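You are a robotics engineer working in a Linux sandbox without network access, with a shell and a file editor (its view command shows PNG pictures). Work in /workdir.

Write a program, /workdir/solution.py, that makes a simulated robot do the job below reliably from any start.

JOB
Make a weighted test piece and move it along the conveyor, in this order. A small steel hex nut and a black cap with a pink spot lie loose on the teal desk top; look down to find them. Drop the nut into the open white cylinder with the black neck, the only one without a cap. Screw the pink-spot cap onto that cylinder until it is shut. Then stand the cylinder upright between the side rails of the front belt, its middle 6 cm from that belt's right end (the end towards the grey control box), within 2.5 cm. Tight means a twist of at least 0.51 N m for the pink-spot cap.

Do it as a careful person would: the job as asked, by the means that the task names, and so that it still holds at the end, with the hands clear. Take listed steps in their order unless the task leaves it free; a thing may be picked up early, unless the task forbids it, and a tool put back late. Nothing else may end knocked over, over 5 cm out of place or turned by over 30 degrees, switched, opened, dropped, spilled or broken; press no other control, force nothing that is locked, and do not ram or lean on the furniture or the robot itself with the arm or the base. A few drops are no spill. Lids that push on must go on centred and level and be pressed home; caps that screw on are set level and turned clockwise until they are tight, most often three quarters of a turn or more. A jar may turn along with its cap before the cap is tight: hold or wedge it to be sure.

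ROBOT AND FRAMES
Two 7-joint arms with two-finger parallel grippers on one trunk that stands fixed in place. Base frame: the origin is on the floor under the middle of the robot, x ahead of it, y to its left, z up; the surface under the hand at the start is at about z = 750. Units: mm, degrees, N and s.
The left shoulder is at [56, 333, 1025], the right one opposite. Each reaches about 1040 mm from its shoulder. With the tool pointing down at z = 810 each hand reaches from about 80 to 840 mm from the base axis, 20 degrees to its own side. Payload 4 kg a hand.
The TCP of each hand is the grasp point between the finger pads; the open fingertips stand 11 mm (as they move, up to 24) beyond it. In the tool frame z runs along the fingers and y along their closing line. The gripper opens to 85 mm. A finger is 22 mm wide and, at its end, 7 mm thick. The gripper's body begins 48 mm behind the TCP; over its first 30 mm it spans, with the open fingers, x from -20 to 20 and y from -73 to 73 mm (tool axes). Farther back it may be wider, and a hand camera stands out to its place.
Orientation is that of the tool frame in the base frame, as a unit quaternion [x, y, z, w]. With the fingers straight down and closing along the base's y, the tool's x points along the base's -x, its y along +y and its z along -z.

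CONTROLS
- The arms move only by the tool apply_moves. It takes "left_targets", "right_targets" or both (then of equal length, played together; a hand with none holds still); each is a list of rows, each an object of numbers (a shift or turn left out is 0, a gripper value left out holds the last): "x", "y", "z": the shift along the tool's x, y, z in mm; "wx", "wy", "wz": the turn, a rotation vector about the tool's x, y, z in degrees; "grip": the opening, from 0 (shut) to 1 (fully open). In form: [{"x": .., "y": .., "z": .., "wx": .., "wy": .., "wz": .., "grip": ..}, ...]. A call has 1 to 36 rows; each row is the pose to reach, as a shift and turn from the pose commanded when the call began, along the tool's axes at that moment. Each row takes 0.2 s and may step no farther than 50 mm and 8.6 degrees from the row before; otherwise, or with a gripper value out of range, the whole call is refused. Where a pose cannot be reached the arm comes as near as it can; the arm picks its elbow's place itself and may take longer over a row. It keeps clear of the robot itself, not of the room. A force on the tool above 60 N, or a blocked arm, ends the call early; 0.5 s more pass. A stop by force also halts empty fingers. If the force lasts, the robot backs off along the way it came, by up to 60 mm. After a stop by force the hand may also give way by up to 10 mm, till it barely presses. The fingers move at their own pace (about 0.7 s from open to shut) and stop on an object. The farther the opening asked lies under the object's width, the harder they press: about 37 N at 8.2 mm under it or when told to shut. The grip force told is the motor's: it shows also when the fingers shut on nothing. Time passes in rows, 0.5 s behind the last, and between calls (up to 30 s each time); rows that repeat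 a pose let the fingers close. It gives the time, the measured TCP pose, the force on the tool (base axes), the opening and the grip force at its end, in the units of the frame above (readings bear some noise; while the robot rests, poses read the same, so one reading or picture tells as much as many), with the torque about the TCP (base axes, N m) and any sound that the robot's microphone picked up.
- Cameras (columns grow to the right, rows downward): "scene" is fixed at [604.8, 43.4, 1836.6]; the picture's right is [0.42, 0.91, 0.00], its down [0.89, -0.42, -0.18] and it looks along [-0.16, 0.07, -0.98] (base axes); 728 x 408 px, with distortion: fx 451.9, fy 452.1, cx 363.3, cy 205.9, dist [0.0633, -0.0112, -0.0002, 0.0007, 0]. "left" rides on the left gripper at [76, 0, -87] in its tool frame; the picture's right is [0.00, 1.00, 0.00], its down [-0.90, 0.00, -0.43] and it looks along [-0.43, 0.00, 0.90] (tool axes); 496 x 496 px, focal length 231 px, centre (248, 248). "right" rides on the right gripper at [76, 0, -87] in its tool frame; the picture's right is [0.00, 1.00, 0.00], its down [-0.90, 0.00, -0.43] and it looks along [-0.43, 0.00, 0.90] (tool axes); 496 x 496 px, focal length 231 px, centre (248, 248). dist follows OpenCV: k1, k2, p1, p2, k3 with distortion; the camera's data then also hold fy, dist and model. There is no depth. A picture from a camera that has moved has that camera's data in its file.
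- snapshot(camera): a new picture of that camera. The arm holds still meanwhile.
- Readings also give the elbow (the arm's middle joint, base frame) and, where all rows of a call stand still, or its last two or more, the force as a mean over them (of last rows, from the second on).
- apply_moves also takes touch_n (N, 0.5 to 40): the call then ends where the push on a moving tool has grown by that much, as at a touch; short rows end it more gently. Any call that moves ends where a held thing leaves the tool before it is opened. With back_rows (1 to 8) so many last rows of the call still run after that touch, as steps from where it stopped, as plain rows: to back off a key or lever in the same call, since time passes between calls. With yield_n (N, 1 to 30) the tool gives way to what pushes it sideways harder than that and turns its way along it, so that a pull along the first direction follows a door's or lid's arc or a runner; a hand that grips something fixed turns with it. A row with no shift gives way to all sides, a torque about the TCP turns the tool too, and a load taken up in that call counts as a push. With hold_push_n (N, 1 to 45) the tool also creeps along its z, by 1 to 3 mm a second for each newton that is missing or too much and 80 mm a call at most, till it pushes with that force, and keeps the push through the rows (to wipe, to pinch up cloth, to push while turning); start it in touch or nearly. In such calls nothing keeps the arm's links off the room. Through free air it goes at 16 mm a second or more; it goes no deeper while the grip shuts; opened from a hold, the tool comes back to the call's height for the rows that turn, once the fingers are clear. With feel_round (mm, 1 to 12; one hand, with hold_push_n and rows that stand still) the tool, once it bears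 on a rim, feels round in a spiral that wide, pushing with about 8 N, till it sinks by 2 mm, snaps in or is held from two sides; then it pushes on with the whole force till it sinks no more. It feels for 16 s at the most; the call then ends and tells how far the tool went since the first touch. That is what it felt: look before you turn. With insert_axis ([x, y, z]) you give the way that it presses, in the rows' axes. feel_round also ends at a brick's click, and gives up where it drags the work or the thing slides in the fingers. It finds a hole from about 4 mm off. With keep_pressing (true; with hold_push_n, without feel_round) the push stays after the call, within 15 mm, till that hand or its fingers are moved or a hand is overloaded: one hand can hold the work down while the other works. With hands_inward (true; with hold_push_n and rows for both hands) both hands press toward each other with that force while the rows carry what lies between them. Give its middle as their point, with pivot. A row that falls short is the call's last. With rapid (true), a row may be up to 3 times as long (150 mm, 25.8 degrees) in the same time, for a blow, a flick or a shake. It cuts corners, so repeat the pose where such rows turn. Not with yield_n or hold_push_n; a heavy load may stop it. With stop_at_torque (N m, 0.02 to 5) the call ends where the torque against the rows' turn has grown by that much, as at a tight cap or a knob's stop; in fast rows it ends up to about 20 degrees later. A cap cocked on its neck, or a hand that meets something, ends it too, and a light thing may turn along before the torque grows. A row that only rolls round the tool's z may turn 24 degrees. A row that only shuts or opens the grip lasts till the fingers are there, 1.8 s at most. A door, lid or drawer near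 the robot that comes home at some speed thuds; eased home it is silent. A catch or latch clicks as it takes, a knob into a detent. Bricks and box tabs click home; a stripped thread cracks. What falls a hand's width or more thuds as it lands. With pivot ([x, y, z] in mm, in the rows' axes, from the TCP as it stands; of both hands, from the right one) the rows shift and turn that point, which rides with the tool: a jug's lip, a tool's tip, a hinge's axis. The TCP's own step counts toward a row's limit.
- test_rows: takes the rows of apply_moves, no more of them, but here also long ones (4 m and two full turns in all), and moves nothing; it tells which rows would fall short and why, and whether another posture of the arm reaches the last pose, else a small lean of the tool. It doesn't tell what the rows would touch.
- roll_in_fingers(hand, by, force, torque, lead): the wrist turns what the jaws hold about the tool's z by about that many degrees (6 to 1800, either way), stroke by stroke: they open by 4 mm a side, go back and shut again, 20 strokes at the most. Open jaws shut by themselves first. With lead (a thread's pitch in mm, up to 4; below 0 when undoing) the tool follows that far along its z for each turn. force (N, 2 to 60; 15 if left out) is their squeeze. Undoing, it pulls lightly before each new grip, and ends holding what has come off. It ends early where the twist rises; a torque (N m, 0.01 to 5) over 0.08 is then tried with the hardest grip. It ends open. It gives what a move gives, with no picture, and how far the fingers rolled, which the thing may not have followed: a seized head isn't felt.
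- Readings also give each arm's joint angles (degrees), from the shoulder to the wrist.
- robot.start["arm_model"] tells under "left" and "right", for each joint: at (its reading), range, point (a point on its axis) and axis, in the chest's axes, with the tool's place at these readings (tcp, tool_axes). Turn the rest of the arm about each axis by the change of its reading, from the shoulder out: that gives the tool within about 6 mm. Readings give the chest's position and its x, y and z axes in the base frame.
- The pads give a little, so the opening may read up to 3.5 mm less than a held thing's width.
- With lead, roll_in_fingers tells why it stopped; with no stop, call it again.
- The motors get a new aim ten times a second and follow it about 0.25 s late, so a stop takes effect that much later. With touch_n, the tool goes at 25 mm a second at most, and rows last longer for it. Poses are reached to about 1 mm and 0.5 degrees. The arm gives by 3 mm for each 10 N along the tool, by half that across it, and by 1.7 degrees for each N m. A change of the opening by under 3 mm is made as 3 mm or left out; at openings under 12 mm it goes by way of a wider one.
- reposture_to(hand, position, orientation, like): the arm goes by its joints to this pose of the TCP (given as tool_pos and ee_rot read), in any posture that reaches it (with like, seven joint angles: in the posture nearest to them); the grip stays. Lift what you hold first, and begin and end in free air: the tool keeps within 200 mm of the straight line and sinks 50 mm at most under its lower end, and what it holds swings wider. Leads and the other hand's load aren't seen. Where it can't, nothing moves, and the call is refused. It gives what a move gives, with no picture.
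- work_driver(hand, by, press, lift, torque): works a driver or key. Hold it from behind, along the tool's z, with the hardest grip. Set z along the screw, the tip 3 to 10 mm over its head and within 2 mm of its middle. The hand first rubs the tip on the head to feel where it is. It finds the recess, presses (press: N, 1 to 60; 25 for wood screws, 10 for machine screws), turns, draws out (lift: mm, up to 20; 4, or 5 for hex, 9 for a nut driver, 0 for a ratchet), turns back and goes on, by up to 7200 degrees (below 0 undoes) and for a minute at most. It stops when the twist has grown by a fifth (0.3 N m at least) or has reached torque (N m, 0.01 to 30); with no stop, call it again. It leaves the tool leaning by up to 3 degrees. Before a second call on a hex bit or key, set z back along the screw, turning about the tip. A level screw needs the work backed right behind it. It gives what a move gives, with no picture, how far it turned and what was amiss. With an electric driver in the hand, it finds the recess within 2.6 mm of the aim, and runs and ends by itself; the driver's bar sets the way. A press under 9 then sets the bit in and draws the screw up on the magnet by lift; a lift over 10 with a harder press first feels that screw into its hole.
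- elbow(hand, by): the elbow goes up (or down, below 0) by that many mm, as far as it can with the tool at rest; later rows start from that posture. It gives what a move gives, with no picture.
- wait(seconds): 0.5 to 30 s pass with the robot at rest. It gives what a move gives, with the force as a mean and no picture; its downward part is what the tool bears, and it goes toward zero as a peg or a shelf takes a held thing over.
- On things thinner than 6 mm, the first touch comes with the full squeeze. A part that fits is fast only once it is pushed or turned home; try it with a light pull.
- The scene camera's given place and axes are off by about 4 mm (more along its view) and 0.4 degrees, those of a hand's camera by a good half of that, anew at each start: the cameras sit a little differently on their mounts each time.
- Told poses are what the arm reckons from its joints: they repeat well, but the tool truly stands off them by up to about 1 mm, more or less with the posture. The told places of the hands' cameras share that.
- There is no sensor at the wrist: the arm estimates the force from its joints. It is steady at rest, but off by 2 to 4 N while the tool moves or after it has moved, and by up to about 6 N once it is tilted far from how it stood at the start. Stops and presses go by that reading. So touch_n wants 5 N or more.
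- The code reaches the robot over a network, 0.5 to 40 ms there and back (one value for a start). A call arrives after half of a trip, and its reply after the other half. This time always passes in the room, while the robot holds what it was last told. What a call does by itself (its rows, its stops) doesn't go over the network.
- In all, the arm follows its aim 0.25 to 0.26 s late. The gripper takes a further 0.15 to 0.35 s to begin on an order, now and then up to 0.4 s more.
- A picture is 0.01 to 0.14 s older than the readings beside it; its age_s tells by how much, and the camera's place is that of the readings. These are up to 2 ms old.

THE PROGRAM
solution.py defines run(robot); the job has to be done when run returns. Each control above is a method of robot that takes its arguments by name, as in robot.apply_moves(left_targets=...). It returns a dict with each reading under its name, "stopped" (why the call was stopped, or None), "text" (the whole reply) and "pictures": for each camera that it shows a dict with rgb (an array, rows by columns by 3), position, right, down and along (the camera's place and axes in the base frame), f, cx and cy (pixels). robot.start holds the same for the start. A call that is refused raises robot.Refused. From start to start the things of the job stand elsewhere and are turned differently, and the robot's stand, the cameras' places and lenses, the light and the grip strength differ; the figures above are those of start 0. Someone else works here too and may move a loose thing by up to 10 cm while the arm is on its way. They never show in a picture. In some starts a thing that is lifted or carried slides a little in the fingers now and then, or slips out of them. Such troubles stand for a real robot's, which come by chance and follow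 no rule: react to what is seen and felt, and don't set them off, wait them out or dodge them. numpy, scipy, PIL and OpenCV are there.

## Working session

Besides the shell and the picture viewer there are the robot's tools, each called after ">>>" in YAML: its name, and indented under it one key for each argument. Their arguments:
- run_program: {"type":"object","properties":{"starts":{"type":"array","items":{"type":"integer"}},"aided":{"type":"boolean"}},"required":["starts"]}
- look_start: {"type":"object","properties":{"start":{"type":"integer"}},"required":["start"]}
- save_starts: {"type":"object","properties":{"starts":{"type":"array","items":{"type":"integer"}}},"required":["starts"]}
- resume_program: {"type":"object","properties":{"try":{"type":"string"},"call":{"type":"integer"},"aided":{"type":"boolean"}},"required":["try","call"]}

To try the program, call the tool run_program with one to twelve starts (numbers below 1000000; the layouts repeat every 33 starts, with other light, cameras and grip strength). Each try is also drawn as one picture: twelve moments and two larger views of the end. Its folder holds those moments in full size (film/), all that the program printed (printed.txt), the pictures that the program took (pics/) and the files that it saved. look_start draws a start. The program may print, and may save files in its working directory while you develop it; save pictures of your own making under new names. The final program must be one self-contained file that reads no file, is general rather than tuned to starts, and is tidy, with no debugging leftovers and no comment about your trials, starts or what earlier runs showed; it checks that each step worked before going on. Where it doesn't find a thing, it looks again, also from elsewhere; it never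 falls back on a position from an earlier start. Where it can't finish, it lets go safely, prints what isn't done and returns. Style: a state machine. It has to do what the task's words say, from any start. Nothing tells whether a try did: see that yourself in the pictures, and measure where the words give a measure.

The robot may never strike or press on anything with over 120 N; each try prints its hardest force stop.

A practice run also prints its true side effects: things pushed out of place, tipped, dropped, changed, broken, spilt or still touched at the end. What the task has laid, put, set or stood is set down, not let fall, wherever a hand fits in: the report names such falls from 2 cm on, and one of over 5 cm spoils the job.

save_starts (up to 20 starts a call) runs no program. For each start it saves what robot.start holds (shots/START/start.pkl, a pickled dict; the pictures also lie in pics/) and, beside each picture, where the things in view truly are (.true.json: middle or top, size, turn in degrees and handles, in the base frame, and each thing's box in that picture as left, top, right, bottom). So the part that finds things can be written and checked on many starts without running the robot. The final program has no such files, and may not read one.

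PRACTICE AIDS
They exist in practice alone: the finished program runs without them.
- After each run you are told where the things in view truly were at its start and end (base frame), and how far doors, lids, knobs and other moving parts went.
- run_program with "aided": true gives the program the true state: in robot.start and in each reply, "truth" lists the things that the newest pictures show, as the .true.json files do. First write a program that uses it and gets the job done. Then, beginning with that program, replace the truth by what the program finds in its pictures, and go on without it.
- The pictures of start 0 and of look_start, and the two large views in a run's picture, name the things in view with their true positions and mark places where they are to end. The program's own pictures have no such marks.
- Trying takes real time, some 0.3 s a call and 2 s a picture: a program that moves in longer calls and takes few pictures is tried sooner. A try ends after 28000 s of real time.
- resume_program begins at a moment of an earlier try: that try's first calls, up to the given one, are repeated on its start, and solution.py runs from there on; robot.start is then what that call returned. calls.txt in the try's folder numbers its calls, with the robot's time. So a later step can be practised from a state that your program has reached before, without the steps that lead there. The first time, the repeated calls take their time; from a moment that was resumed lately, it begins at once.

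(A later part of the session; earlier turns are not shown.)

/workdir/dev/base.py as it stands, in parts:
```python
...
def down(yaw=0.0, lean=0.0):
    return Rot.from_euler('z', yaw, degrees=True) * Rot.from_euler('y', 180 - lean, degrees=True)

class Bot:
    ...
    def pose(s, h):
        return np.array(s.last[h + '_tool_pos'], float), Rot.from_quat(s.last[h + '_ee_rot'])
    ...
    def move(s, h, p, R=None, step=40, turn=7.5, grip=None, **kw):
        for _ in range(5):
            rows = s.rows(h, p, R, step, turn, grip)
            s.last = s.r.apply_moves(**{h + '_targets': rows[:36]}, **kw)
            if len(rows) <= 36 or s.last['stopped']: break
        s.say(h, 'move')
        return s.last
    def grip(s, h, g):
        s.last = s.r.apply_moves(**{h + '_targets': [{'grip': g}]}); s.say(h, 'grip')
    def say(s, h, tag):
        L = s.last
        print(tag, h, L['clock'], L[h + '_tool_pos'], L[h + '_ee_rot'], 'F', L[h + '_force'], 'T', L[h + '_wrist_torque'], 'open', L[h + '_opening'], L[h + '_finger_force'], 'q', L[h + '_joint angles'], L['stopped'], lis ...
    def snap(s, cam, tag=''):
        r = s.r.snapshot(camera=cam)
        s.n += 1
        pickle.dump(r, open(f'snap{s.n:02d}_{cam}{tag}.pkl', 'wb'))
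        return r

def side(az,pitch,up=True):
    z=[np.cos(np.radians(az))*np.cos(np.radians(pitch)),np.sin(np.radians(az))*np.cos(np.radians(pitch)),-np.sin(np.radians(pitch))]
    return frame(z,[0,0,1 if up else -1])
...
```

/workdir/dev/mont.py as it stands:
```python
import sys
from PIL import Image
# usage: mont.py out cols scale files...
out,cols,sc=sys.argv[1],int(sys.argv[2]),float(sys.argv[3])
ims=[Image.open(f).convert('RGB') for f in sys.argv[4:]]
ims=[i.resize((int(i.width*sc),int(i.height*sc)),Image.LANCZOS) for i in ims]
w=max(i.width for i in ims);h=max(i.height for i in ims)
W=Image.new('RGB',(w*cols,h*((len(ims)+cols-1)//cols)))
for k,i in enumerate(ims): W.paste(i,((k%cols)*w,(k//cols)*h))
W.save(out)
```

View /workdir/pics/a.png

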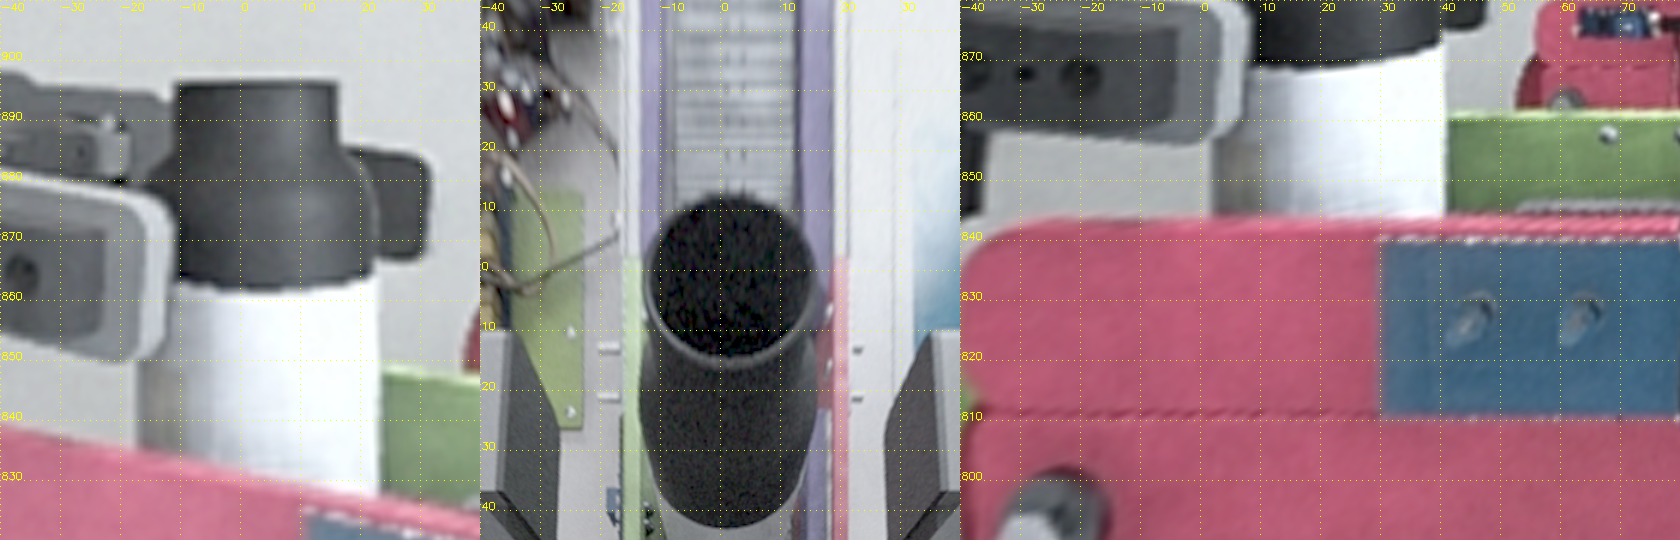

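View /workdir/pics/b.png

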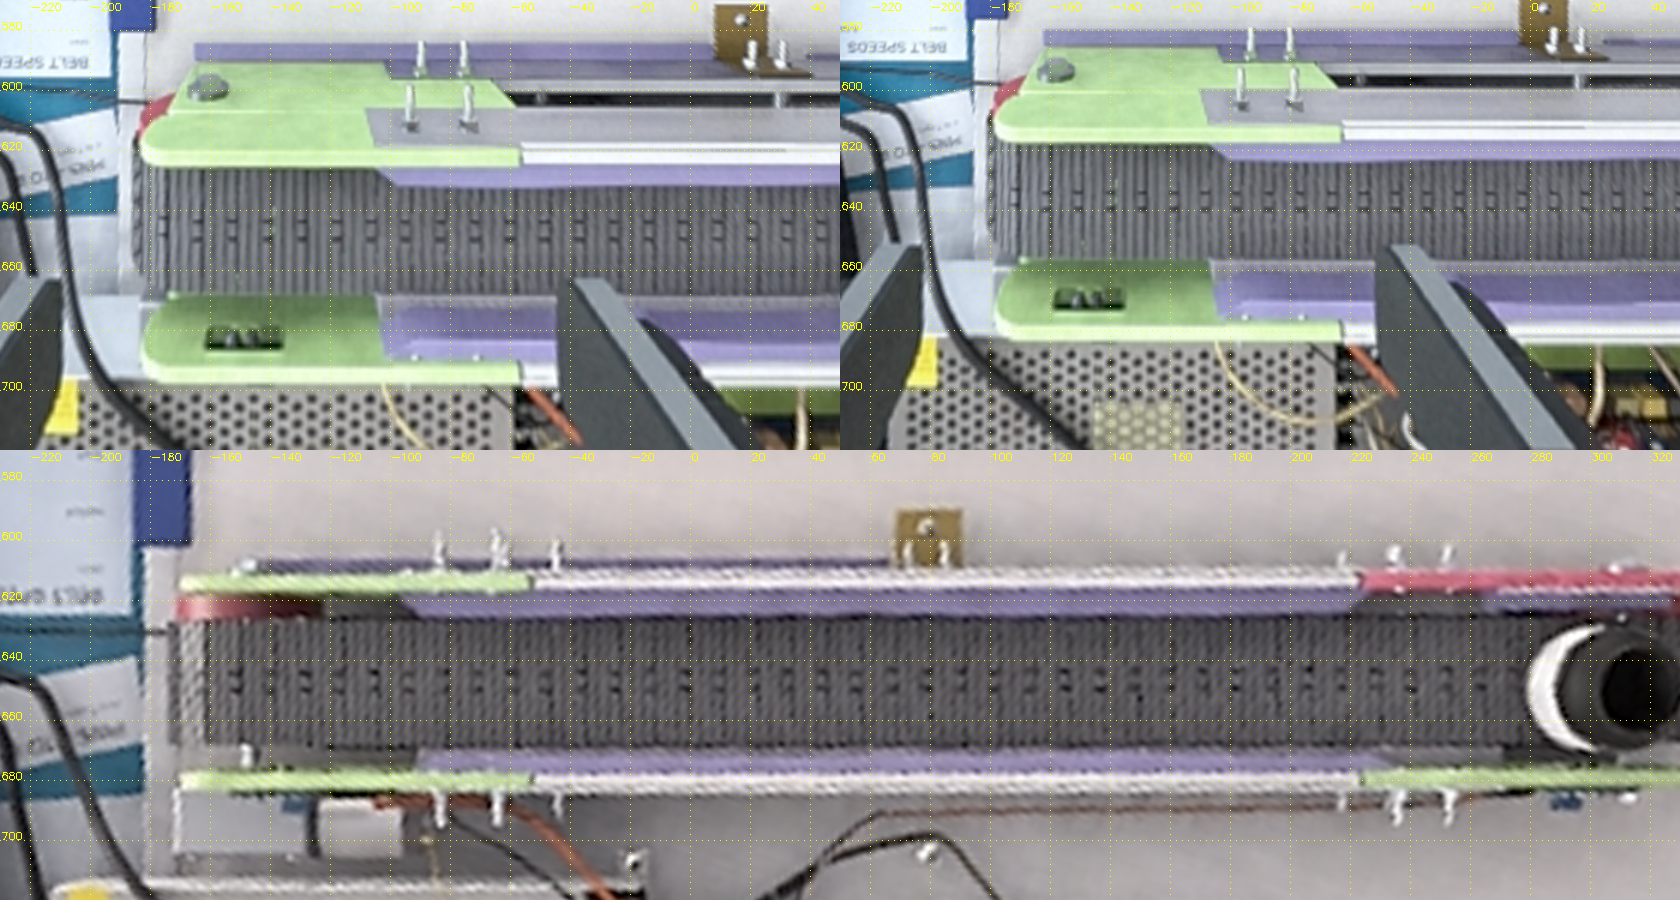

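```bash
cd /workdir && python3 - <<'E'
s=open('dev/base.py').read()
s=s.replace("L['stopped'], list(L.get('pictures', {})))","L['stopped'], {k:v for k,v in L.items() if not k.startswith(('left_','right_','chest','left joints','right joints')) and k not in ('text','truth','pictures','clock','stopped')})")
s+='''
def tr(b,*names):
    T={t['name']:t for t in b.last['truth']}
    for n in names:
        for k in T:
            if n in k: print('   TRUE',k,T[k]['centre'],T[k].get('yaw'),T[k].get('tilt'))
'''
open('dev/base.py','w').write(s)
E
cat dev/base.py > solution.py; cat >> solution.py <<'E'

def run(robot):
    b = Bot(robot)
    T = {t['name']: t for t in robot.start['truth']}
    cyl = np.array(T['pink-topped cylinder']['centre']); cap = np.array(T['pink-spot cap']['centre']); nut = np.array(T['nut']['centre'])
    goal = np.array(T['front belt right end']['top'])
    P=lambda p,z: np.array([p[0],p[1],z])
    b.move('right',[430,-520,1080],down(90))
    b.move('right',[430,-520,1080],down(180))
    yaw=60+(T['nut']['yaw']-60)%60
    b.move('left',P(nut,850),down(yaw),grip=1.0); b.snap('left')
    b.move('left',P(nut,800),down(yaw),grip=36/85)
    b.move('left',P(nut,790),down(yaw)); b.snap('left')
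    b.move('left',P(nut,765),down(yaw),step=2,touch_n=6); print(b.last['text'])
    z=b.pose('left')[0][2]
    b.move('left',P(nut,z+3),down(yaw))
    b.grip('left',0); tr(b,'nut'); b.snap('left')
    b.move('left',P(nut,800)); tr(b,'nut'); b.snap('left')
    b.move('left',P(cyl-[150,0,0],800),down(90)); tr(b,'nut')
    b.move('left',P(cyl-[150,0,0],950)); 
    b.move('left',P(cyl,950),down(90)); b.snap('left'); tr(b,'nut')
    b.move('left',P(cyl,930),down(90)); 
    b.move('left',P(cyl,925.5),down(90)); b.snap('left'); tr(b,'nut','cyl')
    b.grip('left',30/85); tr(b,'nut','cyl')
    b.move('left',P(cyl,950),down(90),grip=1.0); b.snap('left')
    b.move('left',P(cyl+[0,76,0],930),down(90)); b.snap('left'); tr(b,'nut','cyl')
    b.move('left',P(cyl-[150,0,0],950)); 
    b.move('left',P(cap,850),down(90)); b.snap('left')
    b.move('left',P(cap,800),down(90),grip=56/85)
    b.move('left',P(cap,z+2),down(90))
    b.grip('left',0); b.snap('left'); tr(b,'cap')
    b.move('left',P(cap,800)); b.snap('left'); tr(b,'cap')
    b.move('left',P(cyl-[150,0,0],800),down(90)); tr(b,'cap')
    b.move('left',P(cyl-[150,0,0],950)); 
    b.move('left',P(cyl+[0,30,0],950),down(90)); b.snap('left'); tr(b,'cap')
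    b.move('left',P(cyl,935),down(90))
    b.move('left',P(cyl,928),down(90)); b.snap('left'); tr(b,'cap','cyl')
    b.move('left',P(cyl,905),down(90),step=1.5,touch_n=6); b.snap('left'); tr(b,'cap','cyl')
    print(' '*3000)
E
```

```text
(no output)
```

>>> run_program:
  starts: [0]
  aided: true

```text
start 0: the program ran to its end; ended at 40 s after 43 calls; force stops 0; side effects: cylinder/cap is still touched; picture: runs/005_start0/film.png
truly, at the start (base frame, mm): nut middle [304.0, -63.0, 754.0], turned 73.0 degrees; pink-topped cylinder middle [650.0, 289.0, 864.0], turned -90.0 degrees; front belt right end top [648.0, -130.0, 829.0], turned -90.0 degrees; pink-spot cap middle [470.0, -70.0, 756.0], turned -90.0 degrees; front drive wheel middle [640.0, -166.0, 801.0], turned to 0.0 degrees (shut 0.0, open 360.0); sensor lead middle [634.0, -178.0, 759.0]; speed table note middle [569.0, -271.0, 751.0], its own corners [[516.0, -221.0, 750.0], [516.0, -321.0, 750.0], [621.0, -321.0, 750.0], [621.0, -221.0, 750.0]], 100% lying open; front belt selector middle [546.0, -372.0, 802.0], turned to 0.0 degrees (shut -45.0, open 45.0); power switch middle [609.0, -360.0, 796.0], turned to 11.0 degrees (shut -11.0, open 11.0); control lead middle [729.0, -187.0, 788.0]; pin note middle [661.0, -261.0, 750.0], its own corners [[637.0, -220.0, 750.0], [656.0, -308.0, 750.0], [686.0, -301.0, 750.0], [667.0, -213.0, 750.0]], 100% lying open; rear belt selector middle [546.0, -438.0, 802.0], turned to 0.0 degrees (shut -45.0, open 45.0)
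truly, at the end (base frame, mm): pink-topped cylinder middle [649.0, 290.0, 864.0], turned -90.0 degrees; front belt right end top [648.0, -130.0, 829.0], turned -90.0 degrees; pink-spot cap middle [650.0, 288.0, 905.0], turned -90.0 degrees; front idler wheel middle [641.0, 309.0, 801.0], turned to 0.0 degrees (shut 0.0, open 360.0); rear idler wheel middle [893.0, 318.0, 801.0], turned to 0.0 degrees (shut 0.0, open 360.0); front belt selector middle [546.0, -372.0, 802.0], turned to 0.0 degrees (shut -45.0, open 45.0); rear belt selector middle [546.0, -438.0, 802.0], turned to 0.0 degrees (shut -45.0, open 45.0); speed dial middle [546.0, -504.0, 802.0], turned to 90.0 degrees (shut 0.0, open 180.0); power switch middle [609.0, -360.0, 796.0], turned to 11.0 degrees (shut -11.0, open 11.0); jog button middle [609.0, -485.0, 794.0], slid to -0.0 (shut 0.0, open 3.0); mode dial middle [546.0, -569.0, 802.0], turned to 0.0 degrees (shut 0.0, open 60.0); speed table note middle [569.0, -271.0, 751.0], its own corners [[516.0, -221.0, 750.0], [516.0, -321.0, 750.0], [621.0, -321.0, 750.0], [621.0, -221.0, 750.0]], 100% lying open; reset button middle [609.0, -520.0, 794.0], slid to -0.0 (shut 0.0, open 3.0); emergency stop button middle [608.0, -571.0, 819.0], slid to 0.0 (shut 0.0, open 6.0); front drive wheel middle [640.0, -166.0, 801.0], turned to 0.0 degrees (shut 0.0, open 360.0); pin note middle [661.0, -261.0, 750.0], its own corners [[637.0, -220.0, 750.0], [656.0, -308.0, 750.0], [686.0, -301.0, 750.0], [667.0, -213.0, 750.0]], 100% lying open
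truly, parts that move: front drive wheel turns from 0 (shut) to 360 (open) degrees: 0 at the start, 0 to 0 on the way, 0 at the end; front belt selector turns from -45 (shut) to 45 (open) degrees: 0 at the start, 0 to 0 on the way, 0 at the end; power switch turns from -11 (shut) to 11 (open) degrees: 11 at the start, 11 to 11 on the way, 11 at the end; rear belt selector turns from -45 (shut) to 45 (open) degrees: 0 at the start, 0 to 0 on the way, 0 at the end; speed dial turns from 0 (shut) to 180 (open) degrees: 90 at the start, 90 to 90 on the way, 90 at the end; jog button slides from 0 (shut) to 3 (open) mm: -0 at the start, -0 to -0 on the way, -0 at the end; mode dial turns from 0 (shut) to 60 (open) degrees: 0 at the start, 0 to 0 on the way, 0 at the end; reset button slides from 0 (shut) to 3 (open) mm: -0 at the start, -0 to -0 on the way, -0 at the end
```

```bash
cd /workdir/runs/005_start0; grep -v '^left_\|^right_\|^chest' printed.txt | sed -E 's/\] \[[-0-9., ]*\] F/] F/; s/ q \[[-0-9., ]*\]//; s/None \{\}//' | cut -c1-250; cd pics;  python3 /workdir/dev/mont.py /workdir/pics/a.png 5 0.75 $(ls *_left.png | tail -n +2)
```

```text
move right 2.7 [433.8, -364.3, 1082.5] F [-0.7, -1.4, 0.7] T [0.12, -0.07, 0.2] open 85.1 0.0 None {'right hand out of reach, approached as far as the arm can': 'row 8 (row 8: joint 6, 7 at its end (1 is at the shoulder); short by 24.0 mm and 5.0 deg
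move right 3.4 [433.1, -363.7, 1082.0] F [0.7, -0.8, 0.2] T [-0.13, 0.17, 0.12] open 85.1 0.0 None {'right hand out of reach, approached as far as the arm can': 'row 1 (row 1: joint 6, 7 at its end (1 is at the shoulder); short by 9.0 mm and 7.0 degr
move left 6.3 [304.2, -62.7, 849.4] F [0.0, 0.0, -1.1] T [0.13, 0.06, 0.07] open 85.1 0.1 
move left 7.7 [303.2, -62.8, 800.4] F [0.1, 1.6, -1.0] T [-0.12, 0.19, 0.0] open 36.1 0.0 
move left 8.4 [303.9, -63.0, 789.6] F [-1.0, 2.8, -1.5] T [-0.41, -0.12, 0.12] open 36.1 0.1 
move left 11.4 [304.5, -63.4, 772.9] F [0.0, 0.9, -1.0] T [-0.14, 0.06, 0.02] open 36.1 0.1 stopped in row 12 (left hand): the force on the tool changed by as much as was asked; the commanded pose now lies on the row's line, as far along as the tool 
clock: 11.4
left joints allow a turn about the tool's z of: [180.0, -280.0]
stopped in row 12 (left hand): the force on the tool changed by as much as was asked; the commanded pose now lies on the row's line, as far along as the tool got
move left 12.1 [304.8, -63.0, 776.1] F [1.6, 0.9, -1.7] T [-0.05, 0.35, -0.03] open 36.1 0.0 
grip left 13.2 [303.5, -63.3, 776.0] F [0.2, 1.4, -2.9] T [-0.18, 0.2, 0.03] open 16.0 36.4 
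   TRUE nut [304.0, -63.0, 754.0] 73.0 0
move left 13.9 [304.2, -62.7, 800.3] F [-0.4, 0.8, -0.3] T [-0.08, 0.07, -0.19] open 16.0 36.6 
   TRUE nut [305.0, -62.0, 779.0] 73.0 0
move left 16.6 [499.4, 290.0, 798.4] F [-1.4, 0.0, -1.9] T [0.1, -0.23, 0.19] open 16.0 36.9 
   TRUE nut [499.0, 291.0, 777.0] 90.0 1
move left 17.9 [499.0, 289.2, 950.8] F [-2.4, 1.0, -2.8] T [-0.01, -0.19, -0.01] open 16.0 37.0 
move left 19.4 [650.2, 288.5, 949.0] F [-0.7, 1.5, -2.4] T [-0.32, -0.1, -0.08] open 16.0 36.7 
   TRUE nut [650.0, 289.0, 927.0] 90.0 0
move left 20.1 [650.0, 289.1, 931.0] F [-0.5, -0.1, -1.4] T [-0.01, 0.03, -0.1] open 16.0 37.0 
move left 20.8 [650.5, 289.3, 924.8] F [0.0, 0.5, -0.5] T [-0.09, 0.0, -0.11] open 16.0 36.9 
   TRUE nut [651.0, 290.0, 903.0] 90.0 1
   TRUE pink-topped cylinder [650.0, 289.0, 864.0] -90.0 0
grip left 21.9 [650.4, 289.3, 924.9] F [0.0, 0.5, -0.4] T [-0.09, 0.0, -0.11] open 30.4 0.1 
   TRUE nut [650.0, 294.0, 841.0] 62.0 90
   TRUE pink-topped cylinder [649.0, 289.0, 864.0] -90.0 0
move left 23.1 [649.4, 288.6, 950.6] F [-0.9, -0.8, -1.0] T [0.03, -0.09, -0.08] open 85.1 0.0 
move left 24.0 [649.9, 364.7, 929.3] F [-1.0, 0.4, -2.6] T [0.07, -0.03, -0.02] open 85.1 0.1 
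   TRUE nut [650.0, 294.0, 841.0] 62.0 90
   TRUE pink-topped cylinder [649.0, 289.0, 864.0] -90.0 0
move left 25.7 [499.6, 289.2, 949.9] F [-0.8, 1.0, -1.1] T [-0.14, 0.04, -0.06] open 85.1 0.0 
move left 28.2 [468.8, -70.3, 850.4] F [-0.3, 0.7, -1.8] T [0.07, 0.02, -0.07] open 85.1 0.0 
move left 29.1 [470.5, -69.9, 800.7] F [-0.3, 0.8, -1.3] T [-0.04, -0.05, 0.07] open 56.2 0.0 
move left 29.8 [469.9, -69.9, 774.3] F [-2.2, 1.4, -1.1] T [-0.15, -0.2, 0.03] open 56.2 0.1 
grip left 31.1 [469.8, -69.6, 774.6] F [-1.1, 2.3, -0.8] T [-0.31, -0.09, 0.0] open 37.2 36.9 
   TRUE pink-spot cap [470.0, -70.0, 756.0] -90.0 0
move left 31.8 [470.3, -70.2, 800.4] F [-2.1, 0.1, -1.7] T [0.02, -0.29, -0.02] open 37.2 36.3 
   TRUE pink-spot cap [470.0, -71.0, 782.0] -90.0 0
move left 34.3 [500.4, 288.4, 799.8] F [0.3, -0.4, -2.9] T [0.07, 0.13, 0.02] open 37.2 36.3 
   TRUE pink-spot cap [501.0, 288.0, 781.0] -91.0 0
move left 35.6 [500.2, 289.6, 950.4] F [1.1, 1.0, -2.0] T [-0.04, 0.22, 0.03] open 37.2 36.8 
move left 36.9 [651.2, 318.0, 949.0] F [-0.8, 0.3, -2.3] T [0.05, -0.07, -0.1] open 37.2 37.1 
   TRUE pink-spot cap [651.0, 318.0, 931.0] -91.0 0
move left 37.6 [650.0, 290.4, 935.6] F [-2.3, 0.8, -1.0] T [-0.03, -0.37, 0.05] open 37.2 36.8 
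move left 38.5 [650.0, 288.5, 928.1] F [-1.2, 0.2, -1.1] T [-0.02, -0.15, 0.06] open 37.2 37.0 
   TRUE pink-spot cap [650.0, 288.0, 910.0] -90.0 0
   TRUE pink-topped cylinder [649.0, 289.0, 864.0] -90.0 0
move left 40.5 [650.2, 288.1, 923.5] F [-0.1, 0.1, -0.3] T [-0.14, 0.05, 0.0] open 37.2 36.0 stopped in row 7 (left hand): the force on the tool changed by as much as was asked; the commanded pose now lies on the row's line, as far along as the tool 
   TRUE pink-spot cap [650.0, 288.0, 905.0] -90.0 0
   TRUE pink-topped cylinder [649.0, 290.0, 864.0] -90.0 0
                                                                                                                                                                                                                                                          
```

View /workdir/pics/a.png

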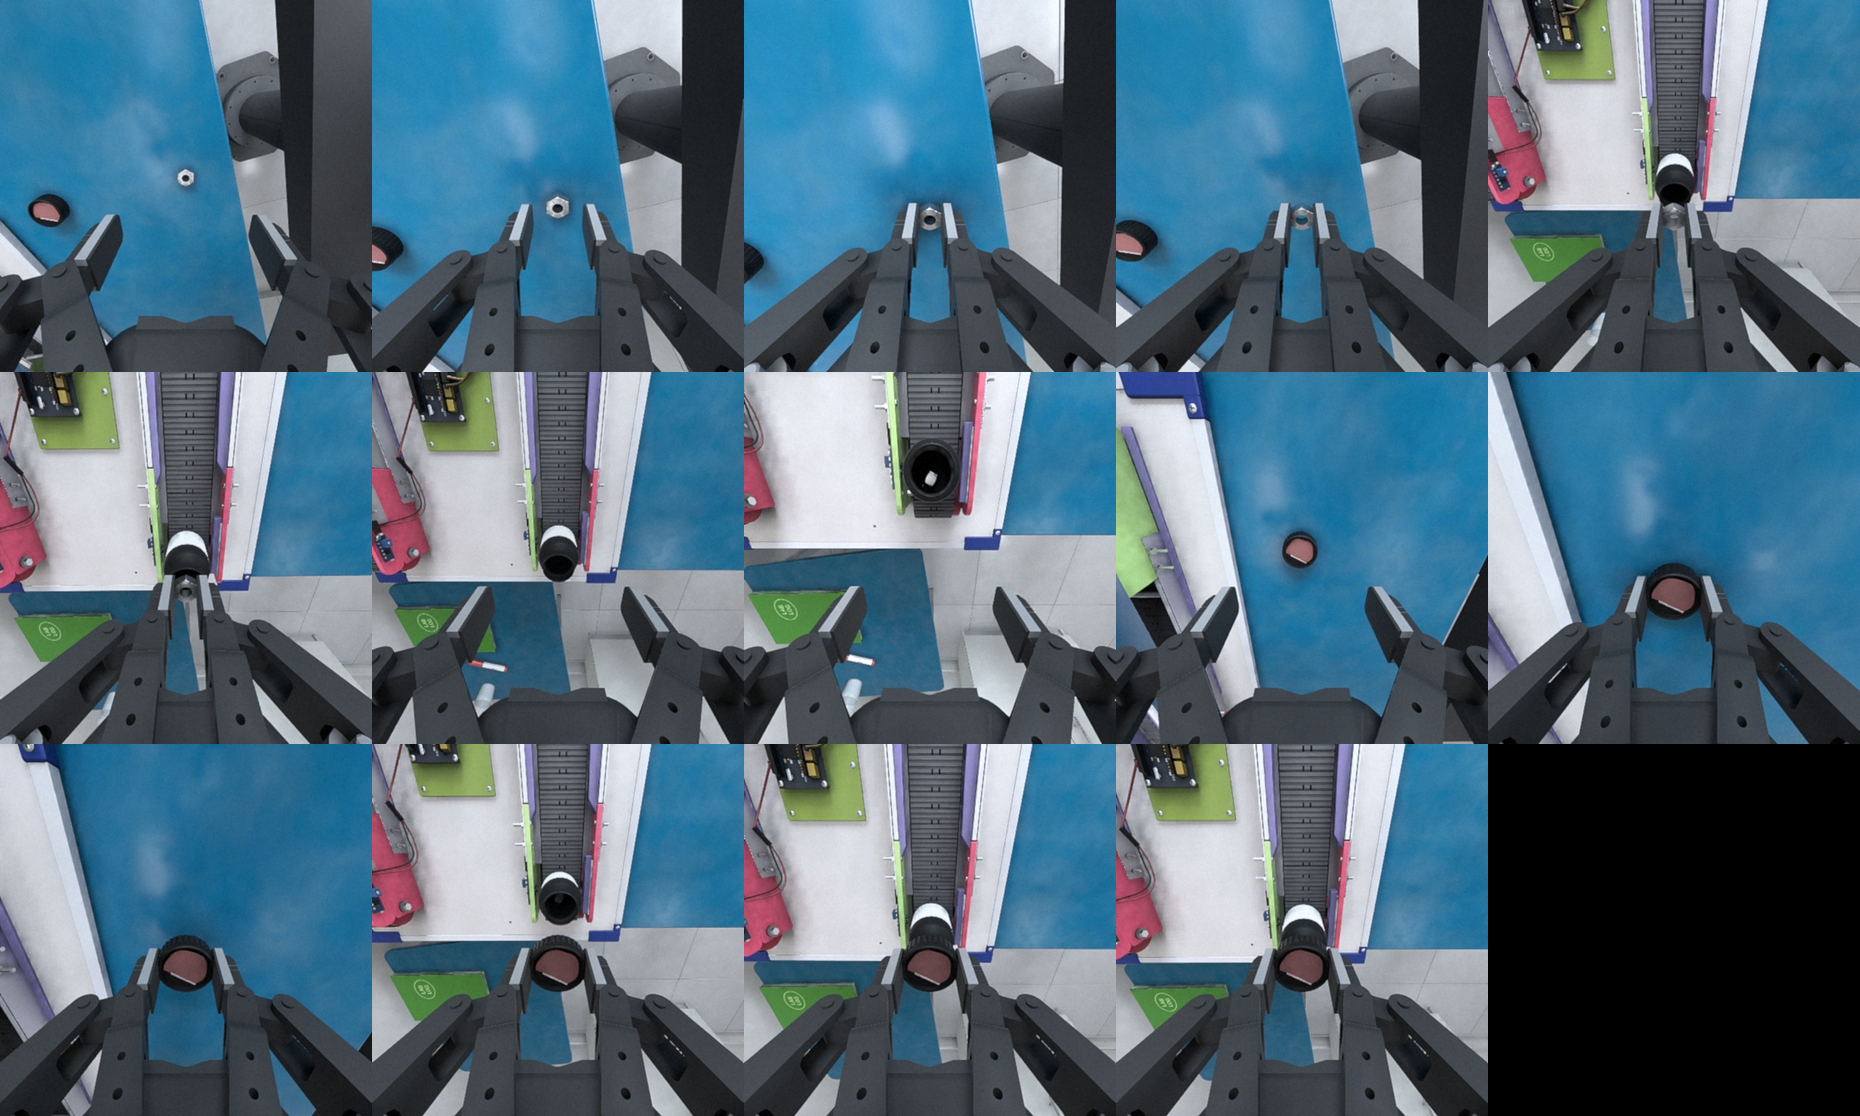

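```bash
cd /workdir && tail -4 runs/005_start0/calls.txt; cat > dev/show.sh <<'E'
#!/bin/bash
d=$(ls -d /workdir/runs/* | tail -1); [ -n "$1" ] && d=$(ls -d /workdir/runs/$1*)
echo $d; grep -v '^left_\|^right_\|^chest\|^ *$' $d/printed.txt | sed -E 's/\] \[[-0-9., ]*\] F/] F/; s/None \{\}//' | cut -c1-${2:-330}
E
chmod +x dev/show.sh
cat dev/base.py > solution.py; cat >> solution.py <<'E'

def run(robot):
    b = Bot(robot)
    b.last=robot.wait(seconds=0.5)
    P=lambda p,z: np.array([p[0],p[1],z])
    T = {t['name']: t for t in b.last['truth']}
    cyl = np.array(T['pink-topped cylinder']['centre'])
    for d in ([0,0,0],[1.5,0,0],[0,-1,0],[-3,0,0]):
        b.move('left',P(b.pose('left')[0],928),down(90))
        b.move('left',P(cyl+d,928),down(90))
        b.move('left',P(cyl+d,905),down(90),step=1.5,touch_n=6); tr(b,'cap','cyl')
    b.last=robot.apply_moves(left_targets=[{}]*5,hold_push_n=8,feel_round=4); b.say('left','feel'); tr(b,'cap','cyl')
    b.snap('left')
    b.last=robot.apply_moves(left_targets=[{'wz':8.*i} for i in range(1,11)],hold_push_n=6,stop_at_torque=0.3); b.say('left','turn'); tr(b,'cap','cyl')
    b.snap('left')
    print(' '*3000)
E
```

```text
40 38.5 s apply_moves
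41 38.5 s snapshot
42 40.5 s apply_moves
43 40.5 s snapshot
```

>>> resume_program:
  try: "runs/005_start0"
  call: 42
  aided: true

```text
start 0: the program ran to its end; ended at 79 s after 17 calls; force stops 0; side effects: cylinder/cap is still touched; picture: runs/006_start0/film.png
truly, at the start (base frame, mm): nut middle [304.0, -63.0, 754.0], turned 73.0 degrees; pink-topped cylinder middle [650.0, 289.0, 864.0], turned -90.0 degrees; front belt right end top [648.0, -130.0, 829.0], turned -90.0 degrees; pink-spot cap middle [470.0, -70.0, 756.0], turned -90.0 degrees; front drive wheel middle [640.0, -166.0, 801.0], turned to 0.0 degrees (shut 0.0, open 360.0); sensor lead middle [634.0, -178.0, 759.0]; speed table note middle [569.0, -271.0, 751.0], its own corners [[516.0, -221.0, 750.0], [516.0, -321.0, 750.0], [621.0, -321.0, 750.0], [621.0, -221.0, 750.0]], 100% lying open; front belt selector middle [546.0, -372.0, 802.0], turned to 0.0 degrees (shut -45.0, open 45.0); power switch middle [609.0, -360.0, 796.0], turned to 11.0 degrees (shut -11.0, open 11.0); control lead middle [729.0, -187.0, 788.0]; pin note middle [661.0, -261.0, 750.0], its own corners [[637.0, -220.0, 750.0], [656.0, -308.0, 750.0], [686.0, -301.0, 750.0], [667.0, -213.0, 750.0]], 100% lying open; rear belt selector middle [546.0, -438.0, 802.0], turned to 0.0 degrees (shut -45.0, open 45.0)
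truly, at the end (base frame, mm): pink-topped cylinder middle [646.0, 288.0, 864.0], turned -103.0 degrees; front belt right end top [648.0, -130.0, 829.0], turned -90.0 degrees; pink-spot cap middle [646.0, 289.0, 897.0], turned -170.0 degrees; front idler wheel middle [641.0, 309.0, 801.0], turned to 0.0 degrees (shut 0.0, open 360.0); rear idler wheel middle [893.0, 318.0, 801.0], turned to 0.0 degrees (shut 0.0, open 360.0); front belt selector middle [546.0, -372.0, 802.0], turned to 0.0 degrees (shut -45.0, open 45.0); rear belt selector middle [546.0, -438.0, 802.0], turned to 0.0 degrees (shut -45.0, open 45.0); speed dial middle [546.0, -504.0, 802.0], turned to 90.0 degrees (shut 0.0, open 180.0); power switch middle [609.0, -360.0, 796.0], turned to 11.0 degrees (shut -11.0, open 11.0); jog button middle [609.0, -485.0, 794.0], slid to -0.0 (shut 0.0, open 3.0); mode dial middle [546.0, -569.0, 802.0], turned to 0.0 degrees (shut 0.0, open 60.0); speed table note middle [569.0, -271.0, 751.0], its own corners [[516.0, -221.0, 750.0], [516.0, -321.0, 750.0], [621.0, -321.0, 750.0], [621.0, -221.0, 750.0]], 100% lying open; reset button middle [609.0, -520.0, 794.0], slid to -0.0 (shut 0.0, open 3.0); emergency stop button middle [608.0, -571.0, 819.0], slid to 0.0 (shut 0.0, open 6.0); front drive wheel middle [640.0, -166.0, 801.0], turned to 0.0 degrees (shut 0.0, open 360.0); pin note middle [661.0, -261.0, 750.0], its own corners [[637.0, -220.0, 750.0], [656.0, -308.0, 750.0], [686.0, -301.0, 750.0], [667.0, -213.0, 750.0]], 100% lying open
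truly, parts that move: front drive wheel turns from 0 (shut) to 360 (open) degrees: 0 at the start, 0 to 0 on the way, 0 at the end; front belt selector turns from -45 (shut) to 45 (open) degrees: 0 at the start, 0 to 0 on the way, 0 at the end; power switch turns from -11 (shut) to 11 (open) degrees: 11 at the start, 11 to 11 on the way, 11 at the end; rear belt selector turns from -45 (shut) to 45 (open) degrees: 0 at the start, 0 to 0 on the way, 0 at the end; speed dial turns from 0 (shut) to 180 (open) degrees: 90 at the start, 90 to 90 on the way, 90 at the end; jog button slides from 0 (shut) to 3 (open) mm: -0 at the start, -0 to -0 on the way, -0 at the end; mode dial turns from 0 (shut) to 60 (open) degrees: 0 at the start, 0 to 0 on the way, 0 at the end; reset button slides from 0 (shut) to 3 (open) mm: -0 at the start, -0 to -0 on the way, -0 at the end
```

```bash
/workdir/dev/show.sh "" 520 | sed -E 's/ q \[[-0-9., ]*\]//; s/the force on the tool changed.*//'
```

```text
/workdir/runs/006_start0
move left 42.2 [650.3, 288.7, 927.5] F [-1.2, 1.1, -1.5] T [-0.21, -0.18, 0.01] open 37.2 36.7 
move left 42.9 [648.5, 289.7, 928.8] F [-0.5, 0.4, -1.3] T [-0.09, -0.06, 0.01] open 37.2 36.8 
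move left 46.0 [649.2, 289.7, 916.3] F [-1.2, -0.1, -0.5] T [-0.02, -0.15, -0.13] open 37.2 37.1 stopped in row 13 (left hand): 
   TRUE pink-spot cap [649.0, 289.0, 898.0] -90.0 0
   TRUE pink-topped cylinder [649.0, 289.0, 864.0] -90.0 0
move left 46.6 [648.6, 289.8, 927.2] F [0.5, 1.5, -1.9] T [-0.31, 0.06, 0.02] open 37.2 36.7 
move left 47.4 [651.0, 290.2, 928.1] F [-0.5, 1.9, -0.2] T [-0.33, -0.07, 0.05] open 37.2 36.8 
move left 50.6 [650.8, 290.1, 916.3] F [0.0, 0.6, -0.3] T [0.02, 0.01, 0.05] open 37.2 36.4 stopped in row 14 (left hand): 
   TRUE pink-spot cap [651.0, 290.0, 898.0] -90.0 0
   TRUE pink-topped cylinder [651.0, 290.0, 864.0] -90.0 0
move left 51.3 [651.2, 289.9, 927.9] F [-1.3, 2.6, -2.1] T [-0.25, -0.14, -0.02] open 37.2 37.0 
move left 52.0 [648.8, 289.4, 927.9] F [0.3, 0.6, -0.7] T [0.01, 0.1, -0.06] open 37.2 37.0 
move left 55.0 [648.9, 289.1, 916.3] F [-1.1, 1.8, -0.1] T [-0.42, -0.1, -0.13] open 37.2 36.7 stopped in row 12 (left hand): 
   TRUE pink-spot cap [649.0, 289.0, 898.0] -90.0 0
   TRUE pink-topped cylinder [649.0, 289.0, 864.0] -90.0 0
move left 55.7 [648.6, 288.3, 928.1] F [-0.9, 1.3, -2.0] T [-0.1, -0.14, -0.04] open 37.2 36.9 
move left 56.4 [646.3, 290.6, 928.3] F [-1.0, 2.1, -3.0] T [-0.2, -0.22, -0.06] open 37.2 36.2 
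move left 59.2 [646.4, 290.3, 916.5] F [-0.7, 2.0, -1.2] T [-0.28, -0.16, -0.01] open 37.2 36.9 stopped in row 12 (left hand): 
   TRUE pink-spot cap [647.0, 290.0, 898.0] -90.0 0
   TRUE pink-topped cylinder [646.0, 290.0, 864.0] -90.0 0
feel left 76.3 [646.9, 290.8, 916.3] F [-0.9, 1.3, 6.6] T [0.08, 0.01, 0.15] open 37.2 36.5 None {'the left tool went since the first touch': [0.5, 0.4, -0.1]}
   TRUE pink-spot cap [647.0, 290.0, 898.0] -91.0 0
   TRUE pink-topped cylinder [647.0, 290.0, 864.0] -88.0 0
turn left 79.0 [646.0, 289.0, 915.7] F [0.2, 0.7, 5.2] T [-0.32, 0.22, 0.08] open 37.2 37.4 
   TRUE pink-spot cap [646.0, 289.0, 897.0] -170.0 1
   TRUE pink-topped cylinder [646.0, 288.0, 864.0] -103.0 0
```

```bash
cd /workdir && cat dev/base.py > solution.py; cat >> solution.py <<'E'

def run(robot):
    b = Bot(robot)
    T = {t['name']: t for t in robot.start['truth']}
    cyl = np.array(T['pink-topped cylinder']['centre']); cap = np.array(T['pink-spot cap']['centre']); nut = np.array(T['nut']['centre'])
    goal = np.array(T['front belt right end']['top'])
    P=lambda p,z: np.array([p[0],p[1],z])
    def true(n): return np.array({t['name']: t for t in b.last['truth']}[n]['centre'])
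    b.move('right',[430,-450,1080],down(-90))
    b.move('right',[430,-450,1080],down(-170))
    b.move('right',[620,-400,1080],side(10,6))
    z=772.7
    b.move('left',P(cap,850),down(90)); b.snap('left')
    b.move('left',P(cap,800),down(90),grip=56/85)
    b.move('left',P(cap,z+2),down(90))
    b.grip('left',0);
    b.move('left',P(cap,800)); 
    b.move('left',P(cyl-[150,0,0],800),down(90)); 
    b.move('left',P(cyl-[150,0,0],950)); 
    b.move('left',P(cyl+[0,30,0],950),down(90)); b.snap('left'); tr(b,'cap')
    b.move('left',P(cyl,935),down(90))
    b.move('left',P(cyl,928),down(90));
    b.move('left',P(cyl,905),down(90),step=1.5,touch_n=10); tr(b,'cap','cyl')
    b.last=robot.apply_moves(left_targets=[{'wz':8.*i} for i in range(1,11)],hold_push_n=6,stop_at_torque=0.3); b.say('left','turn'); tr(b,'cap','cyl')
    b.grip('left',56/85)
    b.move('left',P(cyl,980)); b.move('left',P(cyl,980),down(100)); b.move('left',P(cyl,980),down(205)); b.snap('left')
    cyl=true('pink-topped cylinder')
    R=side(25,6); ax=R.apply([0,0,1])
    b.move('right',P(cyl-ax*110,960),R); b.snap('right'); b.snap('scene')
    b.move('right',P(cyl,869)-ax*60,R); b.snap('right')
    b.move('right',P(cyl,869),R,step=5,touch_n=10); b.snap('right'); b.snap('left')
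    b.grip('right',0); tr(b,'cap','cyl'); b.snap('right'); b.snap('left'); b.snap('scene')
    cap=true('pink-spot cap')
    b.move('left',P(cap,940),down(250))
    b.move('left',P(cap,cap[2]+18),down(250),step=5,touch_n=10)
    for k in range(7):
        b.grip('left',0); tr(b,'cap','cyl')
        b.last=robot.apply_moves(left_targets=[{'wz':6.*i} for i in range(1,16)],hold_push_n=5,stop_at_torque=0.35); b.say('left','turn'); b.say('right','   other'); tr(b,'cap','cyl')
        if b.last['stopped']: break
        b.grip('left',48/85)
        b.move('left',P(cap,b.pose('left')[0][2]),down(250))
    b.snap('right'); b.snap('left'); b.snap('scene')
    print(' '*3000)
E
```

```text
(no output)
```

>>> run_program:
  starts: [0]
  aided: true

```text
start 0: the program ran to its end; ended at 72 s after 45 calls; force stops 0; side effects: cylinder is still touched; cylinder/cap is still touched; picture: runs/007_start0/film.png
truly, at the start (base frame, mm): nut middle [304.0, -63.0, 754.0], turned 73.0 degrees; pink-topped cylinder middle [650.0, 289.0, 864.0], turned -90.0 degrees; front belt right end top [648.0, -130.0, 829.0], turned -90.0 degrees; pink-spot cap middle [470.0, -70.0, 756.0], turned -90.0 degrees; front drive wheel middle [640.0, -166.0, 801.0], turned to 0.0 degrees (shut 0.0, open 360.0); sensor lead middle [634.0, -178.0, 759.0]; speed table note middle [569.0, -271.0, 751.0], its own corners [[516.0, -221.0, 750.0], [516.0, -321.0, 750.0], [621.0, -321.0, 750.0], [621.0, -221.0, 750.0]], 100% lying open; front belt selector middle [546.0, -372.0, 802.0], turned to 0.0 degrees (shut -45.0, open 45.0); power switch middle [609.0, -360.0, 796.0], turned to 11.0 degrees (shut -11.0, open 11.0); control lead middle [729.0, -187.0, 788.0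]; pin note middle [661.0, -261.0, 750.0], its own corners [[637.0, -220.0, 750.0], [656.0, -308.0, 750.0], [686.0, -301.0, 750.0], [667.0, -213.0, 750.0]], 100% lying open; rear belt selector middle [546.0, -438.0, 802.0], turned to 0.0 degrees (shut -45.0, open 45.0)
truly, at the end (base frame, mm): nut middle [304.0, -63.0, 754.0], turned 73.0 degrees; pink-topped cylinder middle [648.0, 294.0, 864.0], turned -121.0 degrees; front belt right end top [648.0, -130.0, 829.0], turned -90.0 degrees; pink-spot cap middle [651.0, 157.0, 835.0], turned 123.0 degrees; front idler wheel middle [641.0, 309.0, 801.0], turned to 0.0 degrees (shut 0.0, open 360.0); rear idler wheel middle [893.0, 318.0, 801.0], turned to 0.0 degrees (shut 0.0, open 360.0); front drive wheel middle [640.0, -166.0, 801.0], turned to 0.0 degrees (shut 0.0, open 360.0); sensor lead middle [634.0, -178.0, 759.0]; control lead middle [729.0, -187.0, 788.0]; pin note middle [661.0, -261.0, 750.0], its own corners [[637.0, -220.0, 750.0], [656.0, -308.0, 750.0], [686.0, -301.0, 750.0], [667.0, -213.0, 750.0]], 100% lying open
truly, parts that move: front drive wheel turns from 0 (shut) to 360 (open) degrees: 0 at the start, 0 to 0 on the way, 0 at the end; front belt selector turns from -45 (shut) to 45 (open) degrees: 0 at the start, 0 to 0 on the way, 0 at the end; power switch turns from -11 (shut) to 11 (open) degrees: 11 at the start, 11 to 11 on the way, 11 at the end; rear belt selector turns from -45 (shut) to 45 (open) degrees: 0 at the start, 0 to 0 on the way, 0 at the end; speed dial turns from 0 (shut) to 180 (open) degrees: 90 at the start, 90 to 90 on the way, 90 at the end; mode dial turns from 0 (shut) to 60 (open) degrees: 0 at the start, 0 to 0 on the way, 0 at the end; emergency stop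 button slides from 0 (shut) to 6 (open) mm: 0 at the start, 0 to 0 on the way, 0 at the end; jog button slides from 0 (shut) to 3 (open) mm: -0 at the start, -0 to -0 on the way, -0 at the end
```

```bash
/workdir/dev/show.sh "" 420 | sed -E '/^(move|grip|turn) left/s/ q \[[-0-9., ]*\]//; s/the force on the tool changed.*//; s/pink-topped //; s/pink-spot //'
```

```text
/workdir/runs/007_start0
move right 3.2 [429.5, -450.4, 1080.2] F [0.0, 0.7, -0.5] T [-0.27, 0.07, 0.11] open 85.1 0.0 q [-20.7, 10.9, -3.2, 88.0, 0.7, 81.3, 107.4] 
move right 5.9 [430.7, -449.6, 1080.1] F [-0.4, -1.1, 0.8] T [0.13, -0.04, 0.08] open 85.1 0.0 q [-13.3, 10.6, 6.1, 88.4, -1.3, 81.0, 29.6] 
move right 9.6 [620.1, -400.8, 1079.9] F [3.2, -0.6, -4.3] T [0.11, -0.22, 0.42] open 85.1 0.0 q [-14.5, 24.7, 14.4, 135.5, -140.0, 71.5, 162.6] 
move left 13.3 [469.9, -69.5, 850.7] F [0.0, 1.5, -1.2] T [-0.31, 0.13, 0.07] open 85.1 0.0 
move left 14.3 [469.9, -69.7, 799.9] F [-1.2, 0.6, -2.7] T [0.03, -0.3, -0.06] open 56.2 0.0 
move left 15.9 [470.1, -70.1, 774.2] F [-1.6, 1.5, -2.1] T [-0.22, -0.17, -0.01] open 56.2 0.1 
grip left 17.7 [469.8, -70.8, 773.8] F [-0.6, 1.3, -3.1] T [-0.2, 0.06, 0.01] open 37.2 36.7 
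move left 18.4 [470.0, -69.4, 800.2] F [-1.0, 1.1, -2.3] T [-0.11, -0.07, -0.07] open 37.2 36.3 
move left 20.8 [498.4, 289.9, 800.2] F [-0.1, 0.5, -0.5] T [-0.1, -0.05, -0.08] open 37.2 36.0 
move left 22.1 [500.8, 288.5, 949.7] F [-0.6, 0.6, -2.9] T [-0.06, 0.05, -0.23] open 37.2 36.2 
move left 23.6 [650.8, 317.4, 950.2] F [-1.5, 0.1, -0.8] T [0.03, -0.14, -0.12] open 37.2 36.8 
   TRUE cap [651.0, 318.0, 932.0] -91.0 0
move left 24.4 [648.9, 289.2, 934.7] F [-0.7, -0.2, -2.6] T [0.07, 0.05, -0.05] open 37.2 37.1 
move left 25.1 [650.4, 289.0, 928.6] F [-0.1, -0.5, -1.4] T [0.2, 0.19, 0.06] open 37.2 36.4 
move left 27.7 [651.0, 289.2, 923.1] F [-1.6, -0.8, 0.9] T [0.24, 0.01, 0.09] open 37.2 36.7 stopped in row 10 (left hand): 
   TRUE cap [651.0, 290.0, 905.0] -90.0 0
   TRUE cylinder [650.0, 289.0, 864.0] -90.0 0
turn left 30.3 [650.2, 288.4, 923.0] F [-1.1, 1.3, 7.2] T [-0.32, 0.06, -0.07] open 37.2 36.6 
   TRUE cap [651.0, 288.0, 905.0] -170.0 0
   TRUE cylinder [648.0, 294.0, 864.0] -121.0 0
grip left 32.0 [650.1, 288.4, 923.1] F [-0.3, 2.1, -0.1] T [-0.33, -0.01, -0.09] open 55.9 0.1 
move left 33.1 [649.2, 289.4, 974.4] F [-0.4, 1.6, -1.2] T [-0.16, -0.04, -0.14] open 55.9 0.0 
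move left 36.0 [651.2, 289.3, 980.0] F [-1.6, 0.9, -0.3] T [-0.04, -0.27, -0.05] open 55.9 0.1 
move left 39.3 [650.0, 289.1, 980.6] F [-1.0, 0.6, -2.0] T [-0.13, -0.07, -0.11] open 55.9 0.0 
move right 43.8 [548.3, 247.8, 959.9] F [3.6, -0.8, -5.1] T [0.26, -0.41, 0.61] open 85.1 0.0 q [105.7, 93.4, 90.5, 98.2, -161.0, 18.6, 68.6] 
move right 45.1 [594.1, 269.2, 875.2] F [2.7, -0.2, -3.7] T [0.21, -0.2, 0.38] open 85.1 0.1 q [99.0, 107.2, 94.7, 86.6, -157.4, 14.8, 50.2] 
move right 48.0 [648.2, 294.0, 869.8] F [3.3, -1.4, -4.2] T [0.19, -0.38, 0.66] open 85.1 0.0 q [90.6, 105.8, 95.4, 74.3, -155.6, 10.4, 49.2] 
grip right 50.2 [648.2, 293.7, 869.4] F [3.7, -1.4, -3.9] T [0.19, -0.33, 0.68] open 38.8 37.0 q [90.6, 105.9, 95.4, 74.4, -155.6, 10.4, 49.2] 
   TRUE cap [647.0, 158.0, 835.0] -130.0 0
   TRUE cylinder [648.0, 294.0, 864.0] -121.0 0
move left 52.1 [646.7, 157.9, 939.0] F [-2.3, 1.6, -0.9] T [-0.12, -0.32, -0.04] open 55.9 0.1 
move left 56.4 [647.5, 157.1, 865.7] F [-1.7, 2.5, -1.3] T [-0.21, -0.2, 0.02] open 55.9 0.2 stopped in row 18 (left hand): 
grip left 57.9 [647.2, 157.3, 865.3] F [-0.3, 1.5, -2.6] T [-0.17, -0.12, 0.0] open 0.0 26.6 
   TRUE cap [647.0, 158.0, 835.0] -129.0 0
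   TRUE cylinder [648.0, 294.0, 864.0] -121.0 0
turn left 61.4 [647.9, 155.5, 865.1] F [-3.3, 0.8, 6.0] T [-0.41, -0.24, 0.02] open 0.0 26.1 
   other right 61.4 [648.1, 293.6, 869.5] F [3.7, -2.7, -3.8] T [0.18, -0.25, 0.82] open 38.8 36.9 q [90.6, 105.9, 95.5, 74.4, -155.5, 10.4, 49.1] 
   TRUE cap [649.0, 160.0, 835.0] -176.0 0
   TRUE cylinder [648.0, 294.0, 864.0] -121.0 0
grip left 63.1 [648.3, 155.1, 864.4] F [-0.5, 1.4, 0.0] T [-0.25, -0.12, -0.1] open 48.3 0.0 
move left 65.9 [647.3, 159.3, 860.6] F [-0.2, -1.3, -1.1] T [0.16, 0.0, -0.11] open 47.9 0.1 stopped in row 12 (left hand): the arm was blocked (hand on the other arm); the commanded pose is now the measured one {'stops so far': 1, 'stopped in row 12 (left hand)': 'the arm was blocked (hand on the other arm); the commanded pose is now the measured one'}
grip left 67.7 [647.1, 159.0, 860.7] F [-1.0, 0.2, -1.3] T [0.0, -0.09, -0.19] open 37.2 36.4 None {'stops so far': 1}
   TRUE cap [651.0, 160.0, 835.0] -175.0 0
   TRUE cylinder [648.0, 294.0, 864.0] -121.0 0
turn left 71.8 [647.6, 159.5, 860.8] F [-1.2, 0.9, -1.8] T [-0.05, -0.02, 0.08] open 37.2 36.1 stopped in row 12 (left hand): the torque grew by the amount asked; the commanded pose is now the measured one {'stops so far': 1, 'stopped in row 12 (left hand)': 'the torque grew by the amount asked; the commanded pose is now the measured one'}
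   other right 71.8 [648.1, 294.2, 869.4] F [2.3, -1.0, -3.6] T [0.24, -0.27, 0.52] open 38.8 36.7 q [90.6, 105.9, 95.4, 74.3, -155.4, 10.3, 49.1] stopped in row 12 (left hand): the torque grew by the amount asked; the commanded pose is now the measured one {'stops so far': 1, 'stopped in row 12 (left hand)': 'the torque grew by the amount asked; the commanded pose is now the measured one'}
   TRUE cap [651.0, 157.0, 835.0] 123.0 0
   TRUE cylinder [648.0, 294.0, 864.0] -121.0 0
```

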